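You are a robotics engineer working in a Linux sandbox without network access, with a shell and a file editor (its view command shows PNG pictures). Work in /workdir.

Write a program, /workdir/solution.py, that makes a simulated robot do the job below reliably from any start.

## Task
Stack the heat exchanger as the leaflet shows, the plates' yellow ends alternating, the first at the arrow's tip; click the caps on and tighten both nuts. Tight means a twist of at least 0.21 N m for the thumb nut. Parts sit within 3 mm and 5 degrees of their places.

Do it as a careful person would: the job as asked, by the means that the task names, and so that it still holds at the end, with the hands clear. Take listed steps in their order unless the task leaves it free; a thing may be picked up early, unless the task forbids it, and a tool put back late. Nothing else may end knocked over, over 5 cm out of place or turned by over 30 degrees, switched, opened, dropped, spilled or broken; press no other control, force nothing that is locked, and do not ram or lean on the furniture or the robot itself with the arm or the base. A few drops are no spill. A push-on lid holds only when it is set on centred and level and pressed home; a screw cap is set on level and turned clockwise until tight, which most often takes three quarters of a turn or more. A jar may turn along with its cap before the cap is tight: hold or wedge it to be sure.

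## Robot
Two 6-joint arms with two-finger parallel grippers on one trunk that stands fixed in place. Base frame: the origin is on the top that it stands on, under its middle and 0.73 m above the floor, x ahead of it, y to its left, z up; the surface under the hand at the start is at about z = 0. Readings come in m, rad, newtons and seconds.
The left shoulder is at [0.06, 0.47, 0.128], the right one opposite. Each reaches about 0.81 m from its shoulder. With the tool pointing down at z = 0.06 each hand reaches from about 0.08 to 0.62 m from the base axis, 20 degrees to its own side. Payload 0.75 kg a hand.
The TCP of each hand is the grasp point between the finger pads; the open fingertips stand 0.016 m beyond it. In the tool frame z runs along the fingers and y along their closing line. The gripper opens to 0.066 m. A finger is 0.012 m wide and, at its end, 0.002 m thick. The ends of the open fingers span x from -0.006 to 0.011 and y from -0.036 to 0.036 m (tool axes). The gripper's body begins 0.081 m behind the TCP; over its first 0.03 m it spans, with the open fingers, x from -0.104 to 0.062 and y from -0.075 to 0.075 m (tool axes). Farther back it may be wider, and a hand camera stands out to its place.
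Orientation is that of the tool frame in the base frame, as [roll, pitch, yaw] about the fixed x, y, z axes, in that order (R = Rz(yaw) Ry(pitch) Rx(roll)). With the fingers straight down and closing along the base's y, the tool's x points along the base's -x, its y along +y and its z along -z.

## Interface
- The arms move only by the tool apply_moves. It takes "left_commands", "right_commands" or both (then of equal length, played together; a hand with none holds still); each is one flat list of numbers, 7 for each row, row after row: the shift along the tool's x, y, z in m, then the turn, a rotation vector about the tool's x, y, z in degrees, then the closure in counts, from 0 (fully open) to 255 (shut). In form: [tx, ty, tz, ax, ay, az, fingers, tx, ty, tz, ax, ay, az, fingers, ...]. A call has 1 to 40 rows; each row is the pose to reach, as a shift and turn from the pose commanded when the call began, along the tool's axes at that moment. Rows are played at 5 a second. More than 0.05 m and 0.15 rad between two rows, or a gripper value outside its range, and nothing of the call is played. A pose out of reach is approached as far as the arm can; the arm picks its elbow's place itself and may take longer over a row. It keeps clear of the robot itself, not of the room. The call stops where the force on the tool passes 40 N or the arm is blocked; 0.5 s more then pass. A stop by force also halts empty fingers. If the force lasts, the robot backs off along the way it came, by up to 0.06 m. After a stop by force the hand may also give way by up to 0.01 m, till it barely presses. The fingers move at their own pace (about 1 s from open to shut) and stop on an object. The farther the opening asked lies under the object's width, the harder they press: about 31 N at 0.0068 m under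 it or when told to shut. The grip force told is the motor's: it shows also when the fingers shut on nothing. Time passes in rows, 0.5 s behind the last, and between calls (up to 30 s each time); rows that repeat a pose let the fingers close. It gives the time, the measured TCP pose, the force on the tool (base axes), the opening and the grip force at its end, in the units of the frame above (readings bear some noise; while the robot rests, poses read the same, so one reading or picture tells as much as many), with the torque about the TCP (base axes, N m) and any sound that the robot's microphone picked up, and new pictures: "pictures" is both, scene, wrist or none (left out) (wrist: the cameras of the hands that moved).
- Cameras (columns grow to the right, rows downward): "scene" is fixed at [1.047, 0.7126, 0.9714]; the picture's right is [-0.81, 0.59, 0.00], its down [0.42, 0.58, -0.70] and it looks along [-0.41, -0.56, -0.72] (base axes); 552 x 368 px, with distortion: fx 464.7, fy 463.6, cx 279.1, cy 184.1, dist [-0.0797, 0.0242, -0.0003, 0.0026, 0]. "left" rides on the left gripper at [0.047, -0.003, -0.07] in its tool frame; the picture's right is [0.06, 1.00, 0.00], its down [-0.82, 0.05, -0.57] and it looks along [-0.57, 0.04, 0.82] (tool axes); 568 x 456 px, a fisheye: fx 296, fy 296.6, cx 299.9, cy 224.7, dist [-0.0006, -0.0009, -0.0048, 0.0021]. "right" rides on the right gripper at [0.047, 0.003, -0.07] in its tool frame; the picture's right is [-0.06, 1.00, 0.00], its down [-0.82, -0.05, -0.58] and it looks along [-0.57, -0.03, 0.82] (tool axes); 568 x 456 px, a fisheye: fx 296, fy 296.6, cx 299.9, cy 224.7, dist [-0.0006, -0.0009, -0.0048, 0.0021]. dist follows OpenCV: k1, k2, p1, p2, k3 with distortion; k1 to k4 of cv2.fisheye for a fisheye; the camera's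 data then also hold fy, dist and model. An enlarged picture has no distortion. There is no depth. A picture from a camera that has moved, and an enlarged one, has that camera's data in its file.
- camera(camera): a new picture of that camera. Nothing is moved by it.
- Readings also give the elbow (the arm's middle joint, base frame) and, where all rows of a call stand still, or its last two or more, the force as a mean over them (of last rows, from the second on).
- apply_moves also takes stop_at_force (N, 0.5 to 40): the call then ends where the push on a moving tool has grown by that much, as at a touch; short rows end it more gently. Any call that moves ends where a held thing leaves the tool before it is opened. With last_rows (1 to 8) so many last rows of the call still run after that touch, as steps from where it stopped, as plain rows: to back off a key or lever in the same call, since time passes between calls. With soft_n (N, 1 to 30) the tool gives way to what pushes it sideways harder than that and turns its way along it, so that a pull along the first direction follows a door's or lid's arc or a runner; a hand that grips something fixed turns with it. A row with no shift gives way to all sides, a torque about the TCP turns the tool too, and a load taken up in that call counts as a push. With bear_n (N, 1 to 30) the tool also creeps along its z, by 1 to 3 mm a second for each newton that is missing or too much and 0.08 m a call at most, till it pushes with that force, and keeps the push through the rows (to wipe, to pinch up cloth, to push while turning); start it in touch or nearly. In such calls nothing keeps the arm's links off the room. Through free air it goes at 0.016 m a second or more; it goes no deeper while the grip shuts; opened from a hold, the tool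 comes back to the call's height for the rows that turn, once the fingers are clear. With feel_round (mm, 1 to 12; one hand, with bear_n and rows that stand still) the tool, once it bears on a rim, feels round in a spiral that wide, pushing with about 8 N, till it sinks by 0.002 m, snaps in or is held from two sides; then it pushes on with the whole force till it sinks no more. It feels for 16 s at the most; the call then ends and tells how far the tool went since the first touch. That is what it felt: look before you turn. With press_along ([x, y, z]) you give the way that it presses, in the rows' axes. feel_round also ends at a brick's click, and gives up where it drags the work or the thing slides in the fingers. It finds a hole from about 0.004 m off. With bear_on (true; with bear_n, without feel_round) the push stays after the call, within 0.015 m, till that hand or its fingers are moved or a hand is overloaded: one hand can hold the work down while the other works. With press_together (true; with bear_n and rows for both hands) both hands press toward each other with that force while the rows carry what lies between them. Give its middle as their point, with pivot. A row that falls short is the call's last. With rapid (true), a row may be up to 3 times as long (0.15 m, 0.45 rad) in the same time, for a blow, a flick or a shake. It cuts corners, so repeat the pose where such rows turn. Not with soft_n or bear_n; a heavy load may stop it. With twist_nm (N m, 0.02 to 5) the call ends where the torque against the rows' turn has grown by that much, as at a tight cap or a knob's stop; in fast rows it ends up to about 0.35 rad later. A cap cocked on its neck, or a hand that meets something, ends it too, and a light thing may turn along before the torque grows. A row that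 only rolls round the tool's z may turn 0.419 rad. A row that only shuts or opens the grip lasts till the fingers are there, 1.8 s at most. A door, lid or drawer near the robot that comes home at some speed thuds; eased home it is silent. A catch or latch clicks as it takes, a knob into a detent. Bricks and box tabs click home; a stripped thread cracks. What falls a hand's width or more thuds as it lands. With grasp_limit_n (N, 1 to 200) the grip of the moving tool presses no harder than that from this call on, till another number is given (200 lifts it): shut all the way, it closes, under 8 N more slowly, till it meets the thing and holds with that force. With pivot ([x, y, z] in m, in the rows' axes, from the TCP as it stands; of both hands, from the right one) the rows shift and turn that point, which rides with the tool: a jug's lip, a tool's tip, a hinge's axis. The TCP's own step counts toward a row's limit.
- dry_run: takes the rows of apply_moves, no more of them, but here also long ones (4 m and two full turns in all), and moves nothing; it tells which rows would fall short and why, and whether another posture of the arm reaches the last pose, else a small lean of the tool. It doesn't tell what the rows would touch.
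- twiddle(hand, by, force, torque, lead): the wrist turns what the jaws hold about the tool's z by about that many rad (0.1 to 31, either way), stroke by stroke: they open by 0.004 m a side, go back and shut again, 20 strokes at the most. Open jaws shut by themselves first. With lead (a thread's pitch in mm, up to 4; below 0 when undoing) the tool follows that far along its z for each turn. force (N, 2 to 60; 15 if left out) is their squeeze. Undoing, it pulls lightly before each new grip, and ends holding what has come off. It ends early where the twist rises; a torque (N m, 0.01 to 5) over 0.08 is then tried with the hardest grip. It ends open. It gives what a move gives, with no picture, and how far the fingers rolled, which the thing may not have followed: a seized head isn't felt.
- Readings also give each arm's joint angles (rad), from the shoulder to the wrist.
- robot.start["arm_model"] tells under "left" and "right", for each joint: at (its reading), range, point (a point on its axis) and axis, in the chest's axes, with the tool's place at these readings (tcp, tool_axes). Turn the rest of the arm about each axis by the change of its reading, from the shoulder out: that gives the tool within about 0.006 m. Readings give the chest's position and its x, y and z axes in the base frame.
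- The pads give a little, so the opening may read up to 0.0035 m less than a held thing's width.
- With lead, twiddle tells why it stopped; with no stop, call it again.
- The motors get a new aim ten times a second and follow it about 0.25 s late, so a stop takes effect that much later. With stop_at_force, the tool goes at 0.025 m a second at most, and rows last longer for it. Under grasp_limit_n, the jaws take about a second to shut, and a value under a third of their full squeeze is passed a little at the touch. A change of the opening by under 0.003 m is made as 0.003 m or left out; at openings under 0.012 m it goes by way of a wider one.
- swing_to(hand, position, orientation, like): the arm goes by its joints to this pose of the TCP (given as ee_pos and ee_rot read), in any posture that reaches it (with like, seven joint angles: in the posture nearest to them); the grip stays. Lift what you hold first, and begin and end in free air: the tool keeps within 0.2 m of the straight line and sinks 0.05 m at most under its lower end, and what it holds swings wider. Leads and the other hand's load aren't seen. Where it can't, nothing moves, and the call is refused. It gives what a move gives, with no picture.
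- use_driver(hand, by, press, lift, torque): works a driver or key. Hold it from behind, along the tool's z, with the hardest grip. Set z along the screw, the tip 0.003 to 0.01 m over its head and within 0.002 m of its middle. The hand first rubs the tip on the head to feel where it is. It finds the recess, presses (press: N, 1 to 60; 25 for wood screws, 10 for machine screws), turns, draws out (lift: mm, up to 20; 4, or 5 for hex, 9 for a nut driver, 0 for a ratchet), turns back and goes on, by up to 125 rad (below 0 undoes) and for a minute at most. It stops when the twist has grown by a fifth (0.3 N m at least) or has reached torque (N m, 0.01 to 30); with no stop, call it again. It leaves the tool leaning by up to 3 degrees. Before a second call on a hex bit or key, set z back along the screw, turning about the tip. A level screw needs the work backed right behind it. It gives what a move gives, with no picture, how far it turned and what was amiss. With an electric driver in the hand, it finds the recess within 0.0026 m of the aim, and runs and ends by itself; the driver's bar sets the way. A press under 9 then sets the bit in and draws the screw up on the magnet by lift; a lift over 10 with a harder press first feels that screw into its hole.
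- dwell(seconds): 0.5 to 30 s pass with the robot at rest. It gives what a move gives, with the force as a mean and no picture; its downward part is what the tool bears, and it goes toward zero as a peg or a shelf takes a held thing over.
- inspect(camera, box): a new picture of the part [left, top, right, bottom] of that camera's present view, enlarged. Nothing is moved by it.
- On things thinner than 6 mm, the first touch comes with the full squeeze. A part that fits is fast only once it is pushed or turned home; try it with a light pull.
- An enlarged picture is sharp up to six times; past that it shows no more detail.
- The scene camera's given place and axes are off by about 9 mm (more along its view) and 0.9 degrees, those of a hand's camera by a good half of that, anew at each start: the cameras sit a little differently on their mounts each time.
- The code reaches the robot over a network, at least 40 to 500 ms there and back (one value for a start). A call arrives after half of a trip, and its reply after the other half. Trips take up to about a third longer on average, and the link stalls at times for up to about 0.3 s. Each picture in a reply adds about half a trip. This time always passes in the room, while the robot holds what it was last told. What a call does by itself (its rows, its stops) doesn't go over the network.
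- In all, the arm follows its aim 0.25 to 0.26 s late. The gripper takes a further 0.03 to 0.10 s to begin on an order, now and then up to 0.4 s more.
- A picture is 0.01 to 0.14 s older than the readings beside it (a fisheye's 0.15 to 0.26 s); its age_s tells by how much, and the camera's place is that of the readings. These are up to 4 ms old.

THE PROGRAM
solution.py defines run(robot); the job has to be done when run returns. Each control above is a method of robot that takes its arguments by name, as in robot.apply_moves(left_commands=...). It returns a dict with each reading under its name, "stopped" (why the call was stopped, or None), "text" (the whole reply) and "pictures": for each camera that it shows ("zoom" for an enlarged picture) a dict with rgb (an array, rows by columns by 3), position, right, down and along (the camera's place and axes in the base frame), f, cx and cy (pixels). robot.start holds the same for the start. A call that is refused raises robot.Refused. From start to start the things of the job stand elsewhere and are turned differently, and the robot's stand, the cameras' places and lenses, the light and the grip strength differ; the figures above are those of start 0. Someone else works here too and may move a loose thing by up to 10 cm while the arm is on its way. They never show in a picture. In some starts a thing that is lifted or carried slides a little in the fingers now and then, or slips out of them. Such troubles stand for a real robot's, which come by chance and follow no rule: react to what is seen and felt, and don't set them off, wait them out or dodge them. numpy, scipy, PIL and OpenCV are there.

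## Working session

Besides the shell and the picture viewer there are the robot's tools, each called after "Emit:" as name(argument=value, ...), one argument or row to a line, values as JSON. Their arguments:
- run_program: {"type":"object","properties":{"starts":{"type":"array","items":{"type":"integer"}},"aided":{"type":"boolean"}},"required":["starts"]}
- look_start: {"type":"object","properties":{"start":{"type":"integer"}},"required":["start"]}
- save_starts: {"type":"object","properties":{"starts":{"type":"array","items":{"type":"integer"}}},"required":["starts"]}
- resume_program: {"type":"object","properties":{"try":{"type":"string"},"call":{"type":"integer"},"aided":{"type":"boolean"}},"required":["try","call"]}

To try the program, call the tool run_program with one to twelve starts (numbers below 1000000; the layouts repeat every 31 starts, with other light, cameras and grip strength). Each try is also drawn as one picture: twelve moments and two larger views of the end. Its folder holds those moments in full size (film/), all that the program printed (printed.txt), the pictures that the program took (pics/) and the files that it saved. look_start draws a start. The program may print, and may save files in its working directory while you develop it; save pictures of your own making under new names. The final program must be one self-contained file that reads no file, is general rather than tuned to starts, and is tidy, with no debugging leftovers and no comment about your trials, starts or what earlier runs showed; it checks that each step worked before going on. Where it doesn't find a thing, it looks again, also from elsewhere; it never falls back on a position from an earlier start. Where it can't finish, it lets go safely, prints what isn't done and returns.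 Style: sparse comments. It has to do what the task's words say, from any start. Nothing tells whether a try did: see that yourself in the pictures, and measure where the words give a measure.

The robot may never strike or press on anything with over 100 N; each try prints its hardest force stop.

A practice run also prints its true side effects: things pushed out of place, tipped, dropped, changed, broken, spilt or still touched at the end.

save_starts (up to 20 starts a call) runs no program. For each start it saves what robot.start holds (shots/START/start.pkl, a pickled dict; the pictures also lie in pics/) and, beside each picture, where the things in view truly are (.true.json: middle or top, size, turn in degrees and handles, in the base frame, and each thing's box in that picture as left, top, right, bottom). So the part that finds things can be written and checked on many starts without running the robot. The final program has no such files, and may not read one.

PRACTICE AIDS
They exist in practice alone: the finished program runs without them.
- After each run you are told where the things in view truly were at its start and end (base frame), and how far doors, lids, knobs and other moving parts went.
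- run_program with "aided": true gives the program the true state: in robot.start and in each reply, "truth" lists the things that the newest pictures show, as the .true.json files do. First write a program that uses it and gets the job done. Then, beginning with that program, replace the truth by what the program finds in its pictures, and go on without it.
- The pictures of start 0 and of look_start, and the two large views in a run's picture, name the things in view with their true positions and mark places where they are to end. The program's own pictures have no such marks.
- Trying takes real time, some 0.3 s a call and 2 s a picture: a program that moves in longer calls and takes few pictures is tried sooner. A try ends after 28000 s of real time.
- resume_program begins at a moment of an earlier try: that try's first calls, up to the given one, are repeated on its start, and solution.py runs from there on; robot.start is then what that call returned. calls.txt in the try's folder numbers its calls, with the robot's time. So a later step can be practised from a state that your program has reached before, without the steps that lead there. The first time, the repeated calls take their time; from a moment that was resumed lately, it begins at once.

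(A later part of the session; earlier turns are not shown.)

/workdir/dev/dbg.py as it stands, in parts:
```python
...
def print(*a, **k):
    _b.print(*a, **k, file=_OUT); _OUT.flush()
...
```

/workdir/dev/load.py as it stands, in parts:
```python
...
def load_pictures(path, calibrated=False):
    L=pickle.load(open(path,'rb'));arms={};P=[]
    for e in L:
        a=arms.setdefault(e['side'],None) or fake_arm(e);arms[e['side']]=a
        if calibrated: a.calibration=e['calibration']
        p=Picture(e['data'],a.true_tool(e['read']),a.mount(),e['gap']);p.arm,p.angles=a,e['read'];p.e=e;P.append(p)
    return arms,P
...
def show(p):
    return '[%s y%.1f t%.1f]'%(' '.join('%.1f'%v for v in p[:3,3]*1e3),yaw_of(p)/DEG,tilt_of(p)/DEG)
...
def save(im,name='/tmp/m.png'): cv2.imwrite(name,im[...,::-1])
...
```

```bash
cd /workdir; sed -n '/DROP plate 3/,/TROUBLE call 258/p' runs/032_start131/out.txt | grep -v "reply: stops" | cut -c1-200 | head -40; echo; sed -n '/DROP plate 3/,/TROUBLE call 289/p' runs/032_start133/out.txt | grep -v "reply: stops"| cut -c1-200 | head -50; echo; sed -n '/DROP plate 0/,/TROUBLE call 240/p' runs/032_start134/out.txt | grep -v "reply: stops"| cut -c1-200 | head -40; echo;  sed -n '/DROP plate 3/,/TROUBLE call 251/p' runs/032_start124/out.txt | cut -c1-200 | head; python3 - <<'E'
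import sys
sys.path.insert(0,'dev')
from load import *
ims=[]
for s,ii in ((131,(57,58,59)),(133,(64,65,66)),(124,(59,60,61))):
    arms,P=load_pictures(f'runs/032_start{s}/log.pkl',True)
    ims.append(np.hstack([cv2.resize(P[i].rgb,(568,456)) for i in ii]))
save(np.vstack(ims))
E
```

```text
DROP plate 3 row 12 at [416.6 -159.7 93.3 y-59.9 t156.6]: [0.419, -0.194, 0.026] tilt 2; [0.415, -0.379, 0.023] tilt 0
TROUBLE call 182 t=411 pic 56 step 3 right at [416.6 -159.7 93.3 y-59.9 t156.6]: let fall
## state 182_trouble t=411.4
   new plate [429.2 -187.4 25.2 y-43.3 t2.8] s1.00
## state 186_cleared t=418.5
plate 3: right cost 67 [423.6 -123.7 23.3 y1.3 t0.8] lean 20 t=418.5
   before grip [423.6 -123.4 22.9 y1.4 t0.6] -> [423.2 -123.7 22.5 y1.4 t0.6] s0.80 v0.94
   gripped gap 0.0 force [ 0.96 -4.2  29.8 ] off [ 12.5   2.8 -12.4  13.3  26.3  30.9]
TROUBLE call 201 t=447 pic 59 step 3 right at [401.7 -126.9 42.5 y-0.4 t159.0]: the fingers missed the plate
## state 201_trouble t=447.1
## state 204_cleared t=451.5
plate 3: right cost 70 [423.2 -123.7 22.5 y1.4 t0.6] lean 20 t=451.5
TROUBLE call 207 t=458 pic 61 step 3 right at [389.6 -126.8 59.4 y0.7 t161.8]: the plate is no longer where it was
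## state 207_trouble t=458.4
## state 210_cleared t=464.5
TROUBLE call 258 t=621 pic 84 step 3 left at [449.4 330.2 162.7 y-90.1 t169.9]: a plate can't be found

DROP plate 3 row 9 at [455.4 -130.5 134.9 y130.6 t156.0]: [0.433, -0.176, 0.027] tilt 0
TROUBLE call 187 t=432 pic 56 step 3 right at [455.4 -130.5 134.9 y130.6 t156.0]: let fall
## state 187_trouble t=432.2
   new plate [440.4 -170.6 27.8 y146.4 t0.7] s0.97
## state 191_cleared t=439.9
plate 3: left cost 43 [417.0 194.8 23.1 y-179.0 t0.8] lean 8 t=413.8
   before grip [418.1 193.9 23.8 y-179.0 t0.2] -> [417.9 193.9 23.8 y-179.0 t0.2] s1.00 v0.95
   gripped gap 53.1 force [ 0.73 -1.73  9.28] off [-0.2  1.   0.5  0.3  3.4 -2.9]
   in hand [-0.1  0.4 -3.3 -3.  -5.2  3.9] s1.00 v0.94 bite 8.5 gap 53.1 force [ 1.39 -1.53  1.21]
   hover [[-0.6, 0.3, 6.3], [-0.4, 0.3, 5.4]]
   in hand [ 0.   0.  -0.   0.1 -0.  -0. ] s1.00 v0.94 bite 8.5 gap 53.1 force [ 5.19 -6.44  0.21]
   entered [[-0.7, 0.7, -9.0], [-0.9, 0.7, -9.8]]
   in hand [-0.   0.   0.  -0.4  1.8  0.1] s1.00 v0.94 bite 8.5 gap 53.1 force [ 0.65 -1.12  1.15]
   in hand [-0.  -0.  -0.   0.8  0.1 -0.1] s1.00 v0.94 bite 8.5 gap 53.1 force [-0.43  1.07  5.9 ]
   placed [ 0.1  0.8  0.8  3.4 -4.  -1.8] 1.0
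## state 217_done t=501.8
plate 4: right cost 66 [421.4 -125.1 23.6 y0.6 t0.4] lean 20 t=450.2
   before grip [421.0 -126.0 23.8 y0.6 t0.6] -> [421.1 -126.1 23.7 y0.6 t0.5] s0.63 v0.92
   gripped gap 0.0 force [-0.74 -5.58 32.52] off [ -1.4  -4.1 -17.9 -18.1 -24.6 -14.6]
TROUBLE call 233 t=538 pic 66 step 4 right at [457.7 -129.9 44.2 y-178.5 t161.8]: the fingers missed the plate
## state 233_trouble t=537.6
## state 236_cleared t=542.0
plate 4: right cost 65 [421.1 -126.1 23.7 y0.6 t0.5] lean 20 t=542.0
TROUBLE call 239 t=549 pic 68 step 4 right at [451.2 -125.7 69.6 y-178.2 t160.8]: the plate is no longer where it was
## state 239_trouble t=548.9
## state 242_cleared t=554.6
TROUBLE call 289 t=706 pic 91 step 4 left at [449.9 330.0 164.9 y-89.8 t169.6]: a plate can't be found

DROP plate 0 row 8 at [465.6 281.1 111.0 y-141.8 t171.8]: [0.451, 0.346, 0.027] tilt 0
TROUBLE call 66 t=193 pic 26 step 0 left at [465.6 281.1 111.0 y-141.8 t171.8]: let fall
## state 66_trouble t=192.9
## state 70_cleared t=200.3
   placed None None
   new sleeve [377.3 283.7 37.5 y-0.0 t0.2] s0.71
TROUBLE call 119 t=367 pic 50 step 0 right at [449.4 -329.9 162.0 y90.0 t169.9]: a plate can't be found
## state 119_trouble t=367.2
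## state 122_cleared t=372.2
   new plate [451.3 342.5 29.7 y-155.2 t0.3] s0.92
plate 0: left cost 34 [414.0 186.1 24.4 y179.7 t0.2] lean 8 t=512.2
   before grip [413.6 185.7 24.6 y179.7 t0.1] -> [413.2 186.0 24.7 y179.7 t0.1] s0.99 v1.00
   gripped gap 53.1 force [ 1.21 -0.97  5.68] off [-0.8 -0.8 -0.9 -1.8 -2.4  3. ]
   in hand [-0.3 -0.1  0.5  5.7 -0.8  3.2] s0.99 v1.00 bite 10.9 gap 53.1 force [ 0.54 -0.44  1.03]
   hover [[0.0, -0.2, 6.1], [-0.4, -0.2, 6.1]]
   in hand [-0.   0.  -0.  -0.   0.1 -0. ] s0.99 v1.00 bite 10.9 gap 53.1 force [ 3.85 -4.34  0.22]
   entered [[-0.8, -0.0, -7.0], [-0.7, -0.0, -7.0]]
   in hand [ 0.   0.  -0.  -0.5  4.1 -0.3] s0.99 v1.00 bite 10.9 gap 53.1 force [ 0.98 -0.75  0.72]
   in hand [ 0.  -0.  -0.  -0.1 -0.3 -0. ] s0.99 v1.00 bite 10.9 gap 53.1 force [ 0.78 -0.65  0.69]
   placed [ 0.7  0.3  0.6 -2.1  1.7  2.4] 1.0
## state 185_done t=557.9
plate 1: left cost 54 [414.5 352.1 24.6 y179.7 t0.0] lean 12 t=557.9
TROUBLE call 189 t=578 pic 79 step 1 left at [398.4 350.9 78.6 y-0.1 t167.2]: the plate is no longer where it was
## state 189_trouble t=577.5
## state 192_cleared t=583.0
   new nut [222.1 57.2 25.3 y-0.0 t0.0] s0.60
TROUBLE call 240 t=749 pic 102 step 1 right at [449.2 -330.3 160.4 y89.6 t170.0]: a plate can't be found

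DROP plate 3 row 11 at [454.1 -101.3 145.9 y119.6 t160.7]: [0.438, -0.139, 0.027] tilt 0
TROUBLE call 198 t=419 pic 59 step 3 right at [454.1 -101.3 145.9 y119.6 t160.7]: let fall
## state 198_trouble t=419.1
## state 202_cleared t=425.0
   placed [    0.2    -0.1    -3.7    -5.9    -2.3 -3132.5] 1.0
TROUBLE call 251 t=574 pic 83 step 3 left at [448.2 329.5 164.7 y-90.3 t169.7]: a plate can't be found
```

View /tmp/m.png

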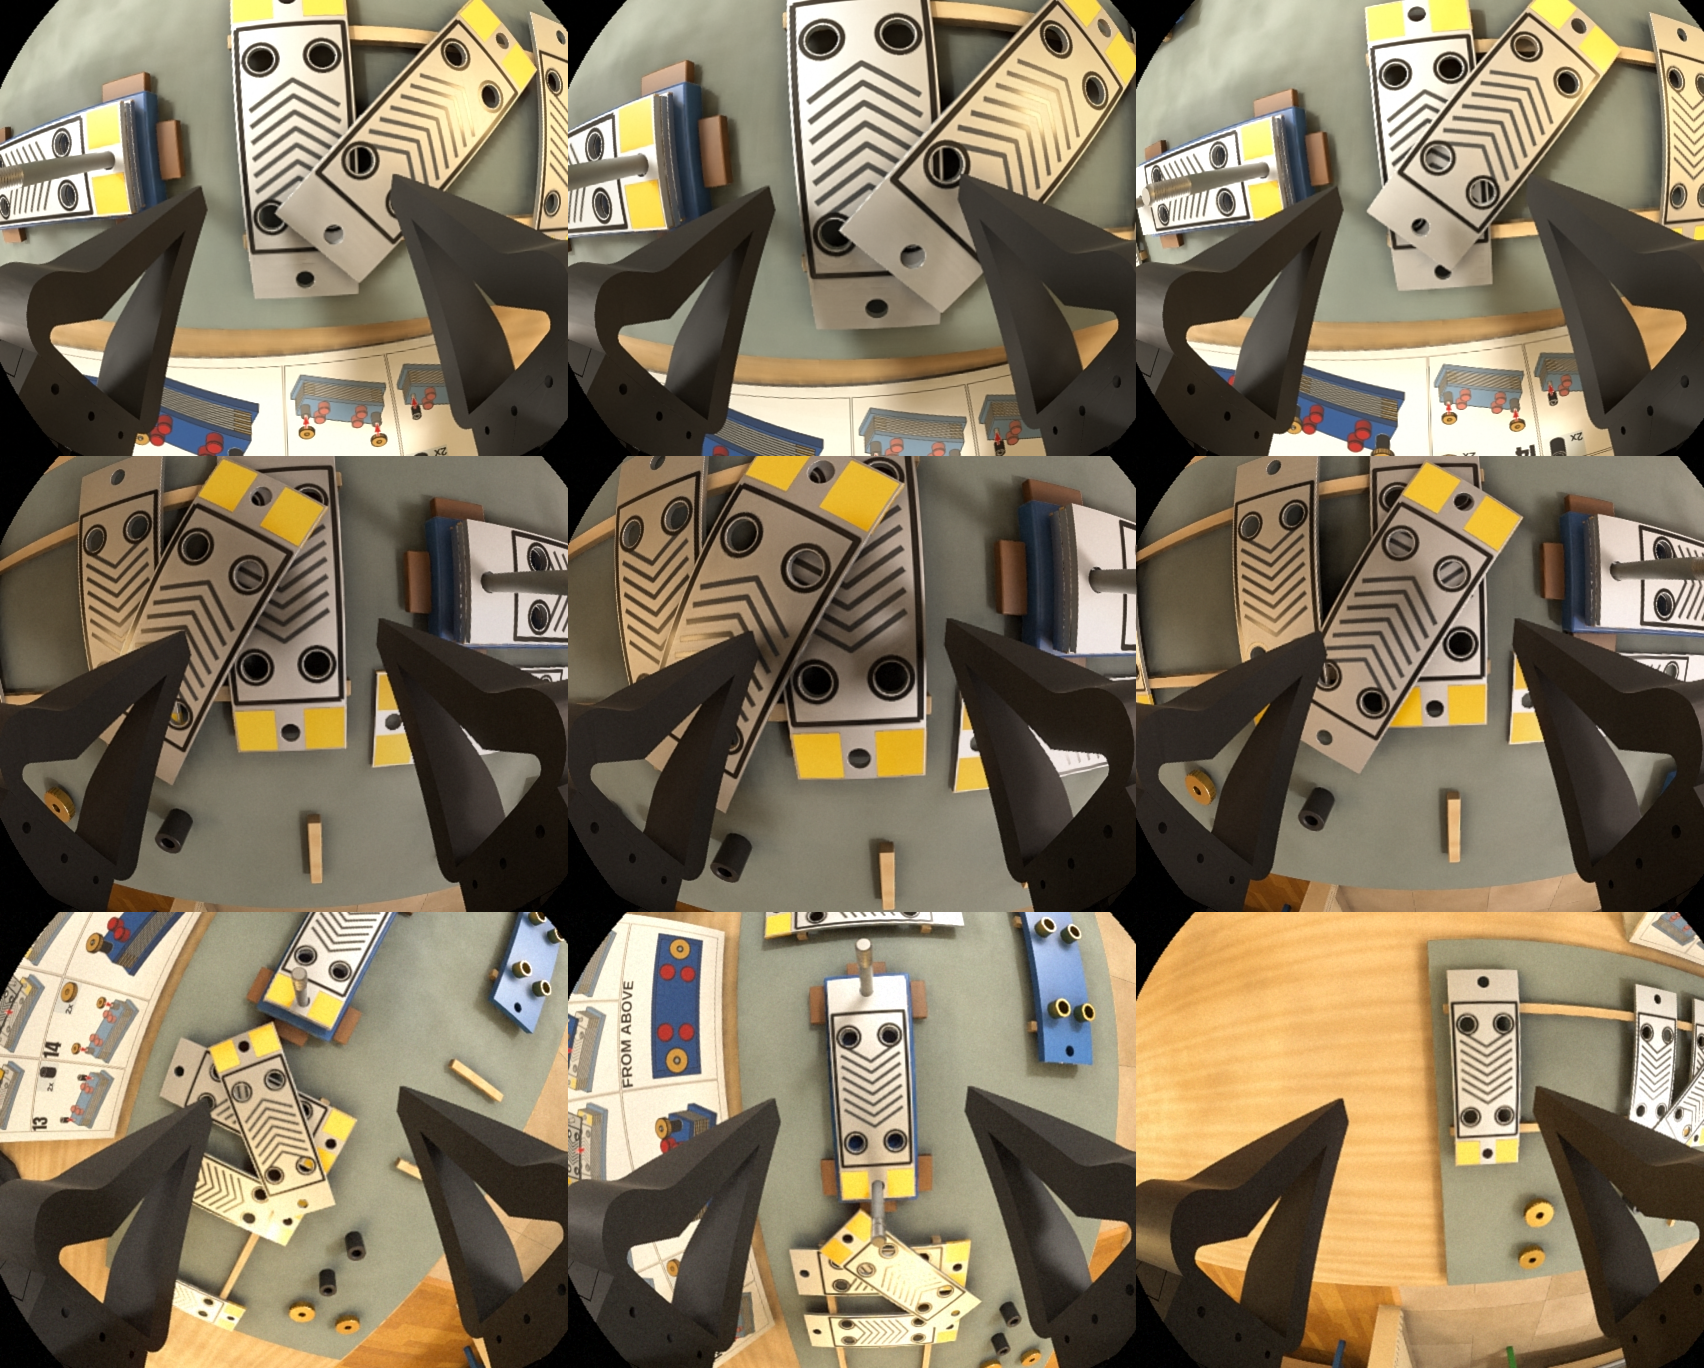

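```bash
cd /workdir; python3 - <<'E'
import sys
sys.path.insert(0,'dev')
from load import *
arms,P=load_pictures(f'runs/032_start135/log.pkl',True)
for i in list(range(116,156)): print(i,P[i].arm.side,P[i].e['t'],show(P[i].tool),np.round(P[i].angles,2))
print(arms['left'].calibration*1e3)
ims=[cv2.resize(P[i].rgb,(568,456)) for i in (116,117,118)]
arms,Q=load_pictures(f'runs/032_start128/log.pkl',True)
arms,R=load_pictures(f'runs/032_start126/log.pkl',True)
ims+=[cv2.resize(p.rgb,(568,456)) for p in (Q[124],R[137],R[234])]
save(np.vstack([np.hstack(ims[:3]),np.hstack(ims[3:])]))
E
sed -n '/DROP cap 12/,/TROUBLE call 486/p' runs/032_start135/out.txt | cut -c1-200 | head -30; cat runs/032_start135/printed.txt | head -20
```

```text
116 left 839.0 [504.2 165.3 48.7 y149.9 t179.6] [-0.56  0.72  1.06 -0.07  1.42 -0.22]
117 left 857.1 [426.1 69.3 158.0 y148.8 t179.0] [-0.78  0.76  0.63 -0.08  1.84 -0.43]
118 left 865.3 [419.5 34.4 155.3 y-90.0 t156.1] [-0.73  0.53  1.1  -0.39  1.29 -2.43]
119 left 872.9 [420.6 419.5 174.8 y-180.0 t165.7] [-0.08  0.19  1.53 -0.1   1.74 -0.26]
120 left 879.3 [461.2 420.1 171.1 y90.0 t179.9] [-0.08  0.16  1.56 -0.08  1.49  1.31]
121 left 883.8 [460.1 260.4 169.2 y90.0 t179.9] [-0.44  0.32  1.33 -0.08  1.55  0.95]
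122 left 888.5 [459.8 119.5 169.8 y90.0 t168.1] [-0.61  0.53  1.   -0.24  1.54  0.78]
123 left 893.8 [430.0 238.4 163.2 y135.2 t165.0] [-0.63  0.23  1.5   0.19  1.44 -0.09]
124 left 898.6 [440.5 280.2 158.2 y179.8 t154.9] [-0.34  0.52  1.11 -0.25  1.98 -0.55]
125 left 903.6 [430.0 281.2 164.2 y-135.0 t164.4] [-0.38  0.04  1.77 -0.18  1.15 -1.32]
126 left 908.7 [419.5 41.1 158.8 y-90.3 t155.3] [-0.72  0.51  1.13 -0.41  1.28 -2.4 ]
127 left 913.4 [519.4 200.7 158.7 y-90.2 t150.3] [-0.31  0.48  1.2  -0.58  1.37 -1.96]
128 left 918.4 [469.2 289.7 160.1 y-37.3 t175.0] [-0.38  0.37  1.29 -0.06  1.63 -3.06]
129 left 923.7 [460.8 325.0 159.4 y-97.6 t167.0] [-0.21  0.17  1.6  -0.29  1.35 -1.79]
130 right 934.4 [421.0 -418.8 170.5 y-179.8 t165.1] [0.14 0.2  1.53 0.03 1.64 0.13]
131 right 940.8 [459.8 -420.0 169.3 y-89.8 t179.8] [ 0.15  0.16  1.57 -0.01  1.38 -1.44]
132 right 945.5 [461.0 -260.4 168.6 y-90.0 t179.8] [ 0.51  0.33  1.33 -0.01  1.45 -1.07]
133 right 950.0 [459.6 -120.0 168.2 y-90.1 t168.2] [ 0.68  0.54  1.01  0.15  1.44 -0.9 ]
134 right 955.1 [430.2 -240.1 163.2 y-135.0 t165.0] [ 0.7   0.24  1.5  -0.27  1.33 -0.05]
135 right 960.3 [440.3 -280.0 159.0 y179.9 t154.9] [0.41 0.52 1.11 0.17 1.88 0.43]
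136 right 965.6 [429.4 -280.9 165.5 y134.9 t164.6] [0.45 0.04 1.76 0.09 1.06 1.2 ]
137 right 971.0 [420.9 -39.8 157.8 y89.9 t155.1] [0.79 0.52 1.12 0.32 1.18 2.28]
138 right 975.6 [519.8 -200.1 159.1 y90.0 t150.2] [0.38 0.48 1.21 0.5  1.26 1.84]
139 right 981.3 [460.6 -299.6 160.7 y30.0 t170.3] [ 0.43  0.39  1.27 -0.03  1.62  3.04]
140 right 986.6 [449.5 -330.3 164.0 y90.0 t169.7] [0.28 0.16 1.6  0.17 1.3  1.81]
141 right 990.0 [449.6 -330.6 182.6 y90.3 t169.5] [0.28 0.14 1.56 0.17 1.35 1.82]
142 right 997.7 [419.8 -420.8 170.0 y180.0 t164.8] [0.14 0.2  1.53 0.02 1.64 0.13]
143 right 1004.0 [459.7 -420.3 169.5 y-90.2 t180.0] [ 0.15  0.16  1.57 -0.01  1.38 -1.43]
144 right 1008.7 [460.4 -259.7 168.9 y-90.2 t179.8] [ 0.51  0.32  1.33 -0.01  1.45 -1.07]
145 right 1013.1 [459.2 -119.6 167.2 y-90.0 t168.3] [ 0.68  0.54  1.01  0.15  1.44 -0.9 ]
146 right 1018.4 [430.0 -239.4 161.9 y-134.8 t165.4] [ 0.69  0.24  1.5  -0.27  1.34 -0.05]
147 right 1023.7 [440.2 -279.9 160.4 y-180.0 t155.0] [0.41 0.52 1.1  0.16 1.88 0.43]
148 right 1028.9 [429.6 -280.8 162.3 y134.9 t164.6] [0.45 0.04 1.77 0.09 1.05 1.2 ]
149 right 1034.2 [418.9 -40.0 157.8 y90.2 t155.4] [0.79 0.52 1.12 0.32 1.19 2.28]
150 right 1038.8 [520.1 -200.6 157.2 y89.8 t150.4] [0.38 0.49 1.2  0.49 1.26 1.84]
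151 right 1044.5 [460.4 -298.9 161.2 y30.0 t170.2] [ 0.44  0.39  1.26 -0.03  1.62  3.04]
152 right 1049.7 [449.6 -329.6 161.6 y90.2 t169.9] [0.29 0.16 1.6  0.16 1.3  1.81]
153 left 1064.2 [442.3 418.4 177.6 y173.0 t168.1] [-0.07  0.23  1.45 -0.1   1.73 -0.14]
154 left 1068.2 [419.0 419.5 171.4 y-179.8 t165.1] [-0.08  0.19  1.54 -0.1   1.74 -0.27]
155 left 1074.4 [460.8 419.9 172.2 y90.3 t179.7] [-0.08  0.15  1.56 -0.07  1.49  1.3 ]
[-45.67   6.    -7.15  73.74 -64.98 140.61   3.18  -9.37  -6.46   0.64  -7.34  -4.43  -5.08  -9.59   6.84   4.15]
DROP cap 12 row 16 at [436.8 59.1 120.6 y148.8 t179.7]: 
TROUBLE call 404 t=850 pic 117 step 12 left at [436.8 59.1 120.6 y148.8 t179.7]: let fall
## state 404_trouble t=849.5
## state 408_cleared t=857.1
   placed None None
   reply: left hand out of reach, approached as far as the arm can: row 16 (row 16: joint 6 at its end (1 is at the shoulder); short by 0.004 m and 0.07 rad)
TROUBLE call 457 t=987 pic 141 step 12 right at [449.5 -330.3 164.0 y90.0 t169.7]: a cap can't be found
## state 457_trouble t=986.6
## state 460_cleared t=990.0
TROUBLE call 486 t=1061 pic 153 step 12 left at [442.1 417.3 163.7 y172.6 t168.6]: the left hand didn't get to where it was sent
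drops cap
fitted 12 tight [1, 1] t=1381 real 2436 cpu 225
```

View /tmp/m.png

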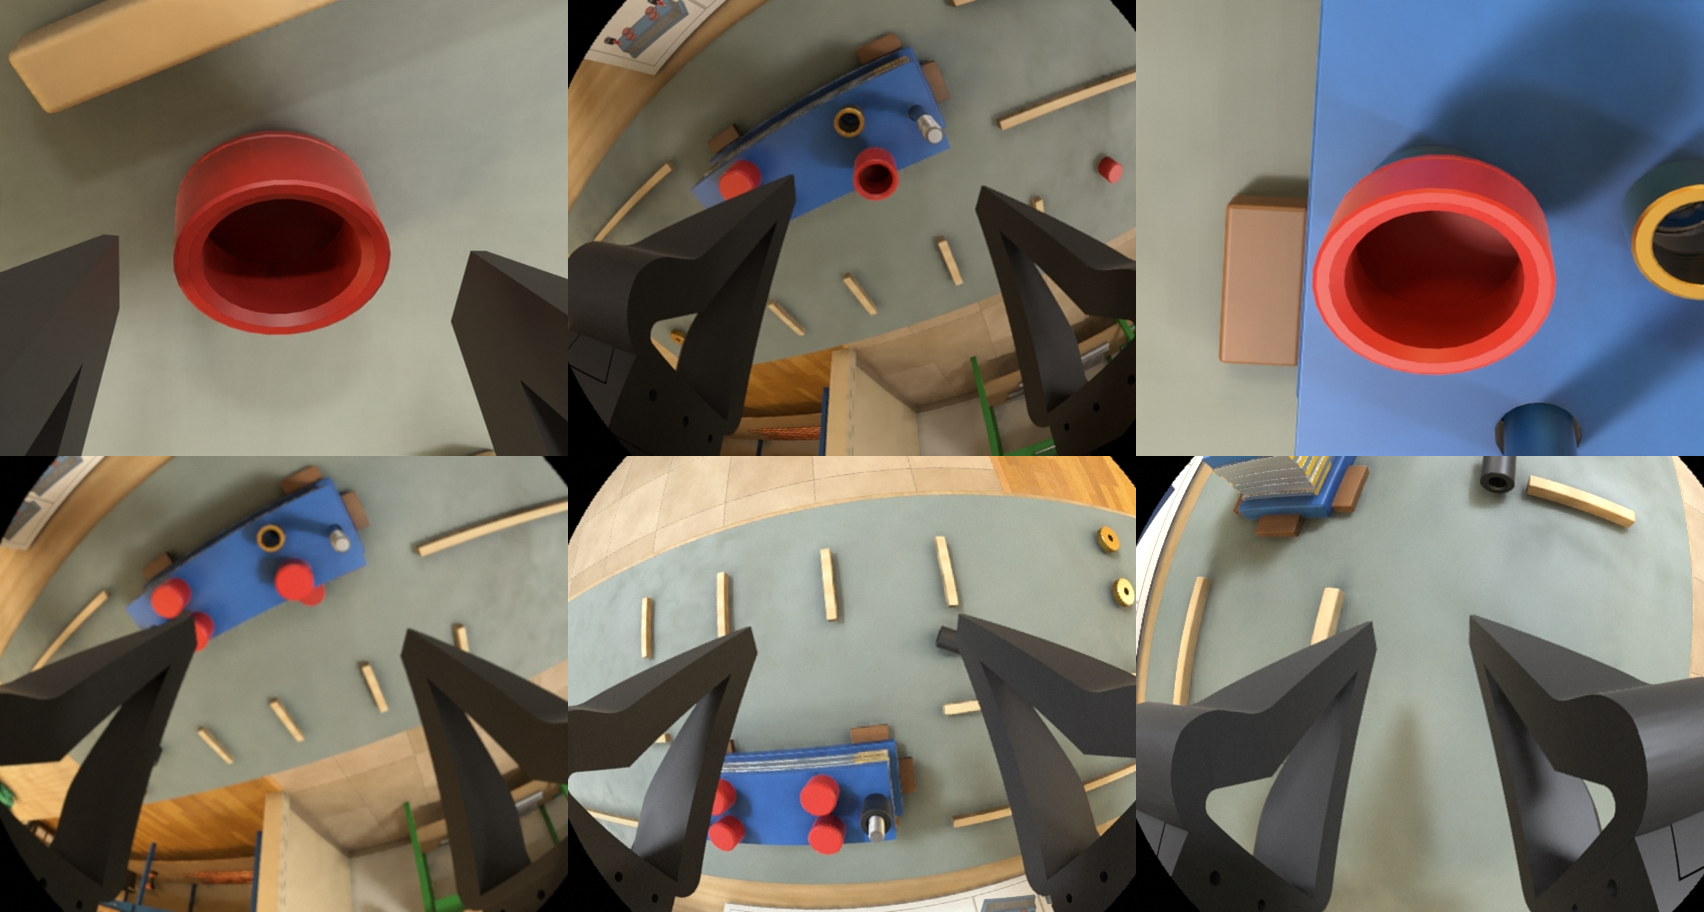

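```bash
cd /workdir; grep -c "out of reach" runs/0{28,31,32}_*/out.txt | grep -v ":0"; grep -h "out of reach" runs/0{28,31,32}_*/out.txt | cut -c1-220 | sort | uniq -c | head -20; python3 - <<'E'
import pickle
d=pickle.load(open('shots/0/start.pkl','rb'))
print(d['arm_model']['left']['range'])
E
grep -h -E "^plate [0-8]:" runs/031_start11[2-4]/out.txt | cut -c1-80; grep -h calibration runs/031_*/out.txt | cut -c1-90; rm -rf src_bak2; cp -r src src_bak2
```

```text
runs/032_start135/out.txt:3
      2    reply: left hand out of reach, approached as far as the arm can: row 15 (row 15: joint 6 at its end (1 is at the shoulder); short by 0.003 m and 0.052 rad)
      1    reply: left hand out of reach, approached as far as the arm can: row 16 (row 16: joint 6 at its end (1 is at the shoulder); short by 0.004 m and 0.07 rad)
[[-3.05433, 3.05433], [-1.81514, 1.22173], [0.0, 0.0], [0.03491, 3.10669], [-3.05433, 3.05433], [-1.8326, 2.19911], [-3.05433, 3.05433]]
plate 0: left cost 35 [424.8 437.5 24.6 y179.5 t0.0] lean 8 t=153.2
plate 1: left cost 34 [423.3 270.9 24.1 y-0.5 t0.0] lean 8 t=193.6
plate 2: right cost 73 [585.4 -74.1 23.4 y-90.6 t0.0] lean 32 t=147.3
plate 3: right cost 41 [418.3 -299.8 23.3 y179.6 t0.0] lean 20 t=282.6
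plate 4: right cost 41 [417.6 -382.9 23.6 y-0.6 t0.0] lean 20 t=319.9
plate 5: right cost 49 [419.5 -133.3 23.2 y-0.3 t0.0] lean 20 t=355.1
plate 6: left cost 33 [424.1 353.9 24.7 y179.6 t0.0] lean 8 t=248.5
plate 7: right cost 50 [418.9 -216.6 23.8 y-0.4 t0.0] lean 24 t=416.6
plate 8: left cost 34 [422.7 187.7 23.7 y179.6 t0.0] lean 8 t=454.0
plate 0: left cost 33 [425.3 442.0 22.5 y179.9 t0.0] lean 8 t=157.6
plate 1: left cost 32 [425.1 275.4 23.0 y-0.1 t0.0] lean 8 t=197.6
plate 2: right cost 80 [590.0 -68.9 23.5 y-90.1 t0.0] lean 36 t=151.7
plate 2: right cost 85 [592.0 -67.1 24.4 y-89.8 t0.2] lean 36 t=301.1
plate 2: right cost 89 [596.2 -66.1 24.9 y-90.0 t0.1] lean 36 t=359.1
plate 3: right cost 51 [426.5 -212.3 23.4 y0.3 t0.0] lean 24 t=394.5
plate 4: right cost 42 [427.2 -378.6 23.7 y0.2 t0.0] lean 24 t=451.8
plate 5: right cost 42 [426.8 -295.5 23.3 y-179.7 t0.0] lean 24 t=487.8
plate 6: left cost 32 [425.1 358.6 22.9 y179.9 t0.0] lean 8 t=244.5
plate 7: right cost 49 [425.9 -129.1 23.5 y0.3 t0.0] lean 24 t=536.1
plate 8: left cost 33 [425.2 192.1 23.2 y179.9 t0.0] lean 8 t=576.6
plate 0: left cost 34 [416.7 442.6 24.5 y-179.7 t0.0] lean 8 t=178.2
plate 1: left cost 33 [417.8 276.4 24.4 y0.4 t0.0] lean 8 t=227.9
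plate 2: right cost 79 [585.3 -65.9 23.7 y-89.6 t0.0] lean 32 t=172.0
plate 3: right cost 42 [421.3 -293.3 23.7 y-179.7 t0.0] lean 20 t=334.4
plate 4: right cost 42 [421.6 -376.3 23.9 y0.4 t0.0] lean 20 t=380.8
plate 5: right cost 49 [420.1 -126.9 24.3 y0.5 t0.0] lean 24 t=426.8
plate 6: left cost 32 [417.2 359.6 24.6 y-179.7 t0.0] lean 8 t=288.8
plate 7: right cost 50 [420.7 -210.2 23.9 y0.3 t0.0] lean 24 t=494.4
plate 8: left cost 33 [418.3 193.4 24.5 y-179.7 t0.0] lean 8 t=543.8
   calibration left [ -1.4  12.5 -22.1  -4.7 -18.4  25.6 -16.6  -1.4   1.8   1.4  -4.6  -1
   calibration right [ -5.2   6.3  -5.8 -13.3  -4.2  14.7  -2.7  -3.6   0.2   1.7   4.5   
   calibration left [ -6.1  13.3 -16.3  33.9 -28.5 -20.8  -2.1  -5.2  -1.5   5.2   0.5  -1
   calibration right [  3.5  13.8 -18.3  -6.  -39.5  15.1 -14.3   9.2   4.1   2.8  -1.9   
   calibration left [ -2.5  11.4 -18.7  32.8  18.   17.   -0.5 -77.7   0.1   0.9   4.    3
   calibration right [-10.2  -0.5   3.1  43.7 -41.7  34.6   6.6 -16.8  -4.4   2.8   2.2  -
   calibration left [  9.6   6.  -15.8 -31.8   2.5  64.5  -3.6 -14.2   0.7   4.3  -6.5  -4
   calibration right [-10.2   2.2  -9.3  -0.9  23.6  56.4  -5.3  -5.9  -0.8   2.7  -6.1  -
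   calibration left [ 28.7   2.9  -4.2 -49.1   2.3 -15.3   7.2   3.    0.3   3.7  -2.1  -0
   calibration right [-26.7  -3.3   1.2  76.6 -31.2  -5.9  -3.7  20.1   0.8   3.5  -2.6  -
   calibration left [ -4.8  10.9 -21.6 -11.6 -10.5 -35.1  -7.6 -21.    1.1   2.5   4.6  -2
   calibration right [ -2.6   1.6   4.1 -28.3  -0.3  39.9   6.5  -4.1  -2.7   2.6   2.6  -
   calibration left [ 31.6   1.4 -10.  -40.6  34.3  -7.8  -2.7 -13.3  -0.9   2.5   0.9   3
   calibration right [-11.5   3.2 -10.6  44.8 -16.4 -23.2  -3.1 -20.3   0.8   1.5  -4.6   
   calibration left [ 11.3   3.1 -17.2 -41.6  31.5  71.2 -10.9 -10.1   0.3   5.7   0.9  -0
   calibration right [-18.6  -1.    4.3  12.2  42.1  -4.    6.2 -10.8   0.8  -0.4   0.2  -
   calibration left [  3.9   3.5  -0.9 -25.5 -12.8 -34.8  -2.8 -22.   -0.3   2.2   0.9  -2
   calibration right [  6.7   9.2   0.2 -51.    9.6  83.3   6.9 -80.    0.5   0.1  -3.4   
   calibration left [ 10.3  -0.1  -7.5  -5.2  27.6  -1.  -11.2 -10.9   1.    1.1  -2.3   2
   calibration right [-19.8   1.6  -6.1  53.1  15.4  48.9   8.3 -13.    0.2   2.   -7.2  -
   calibration left [ -3.5   1.3   1.3   0.7 -23.9   0.5   7.  -46.1  -3.1   2.9   3.   -2
   calibration right [  9.6   0.3   8.5 -35.  -23.4   3.1   3.5 -14.3  -1.8   1.9   3.   -
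   calibration left [ 27.6  -4.6  -0.4 -51.9  41.  -65.7   4.9  10.2  -3.5   3.8   1.2  -7
   calibration right [  1.    1.8  -9.4  -5.5  24.   44.8  -3.6 -20.4  -0.1   3.6  -2.3   
```

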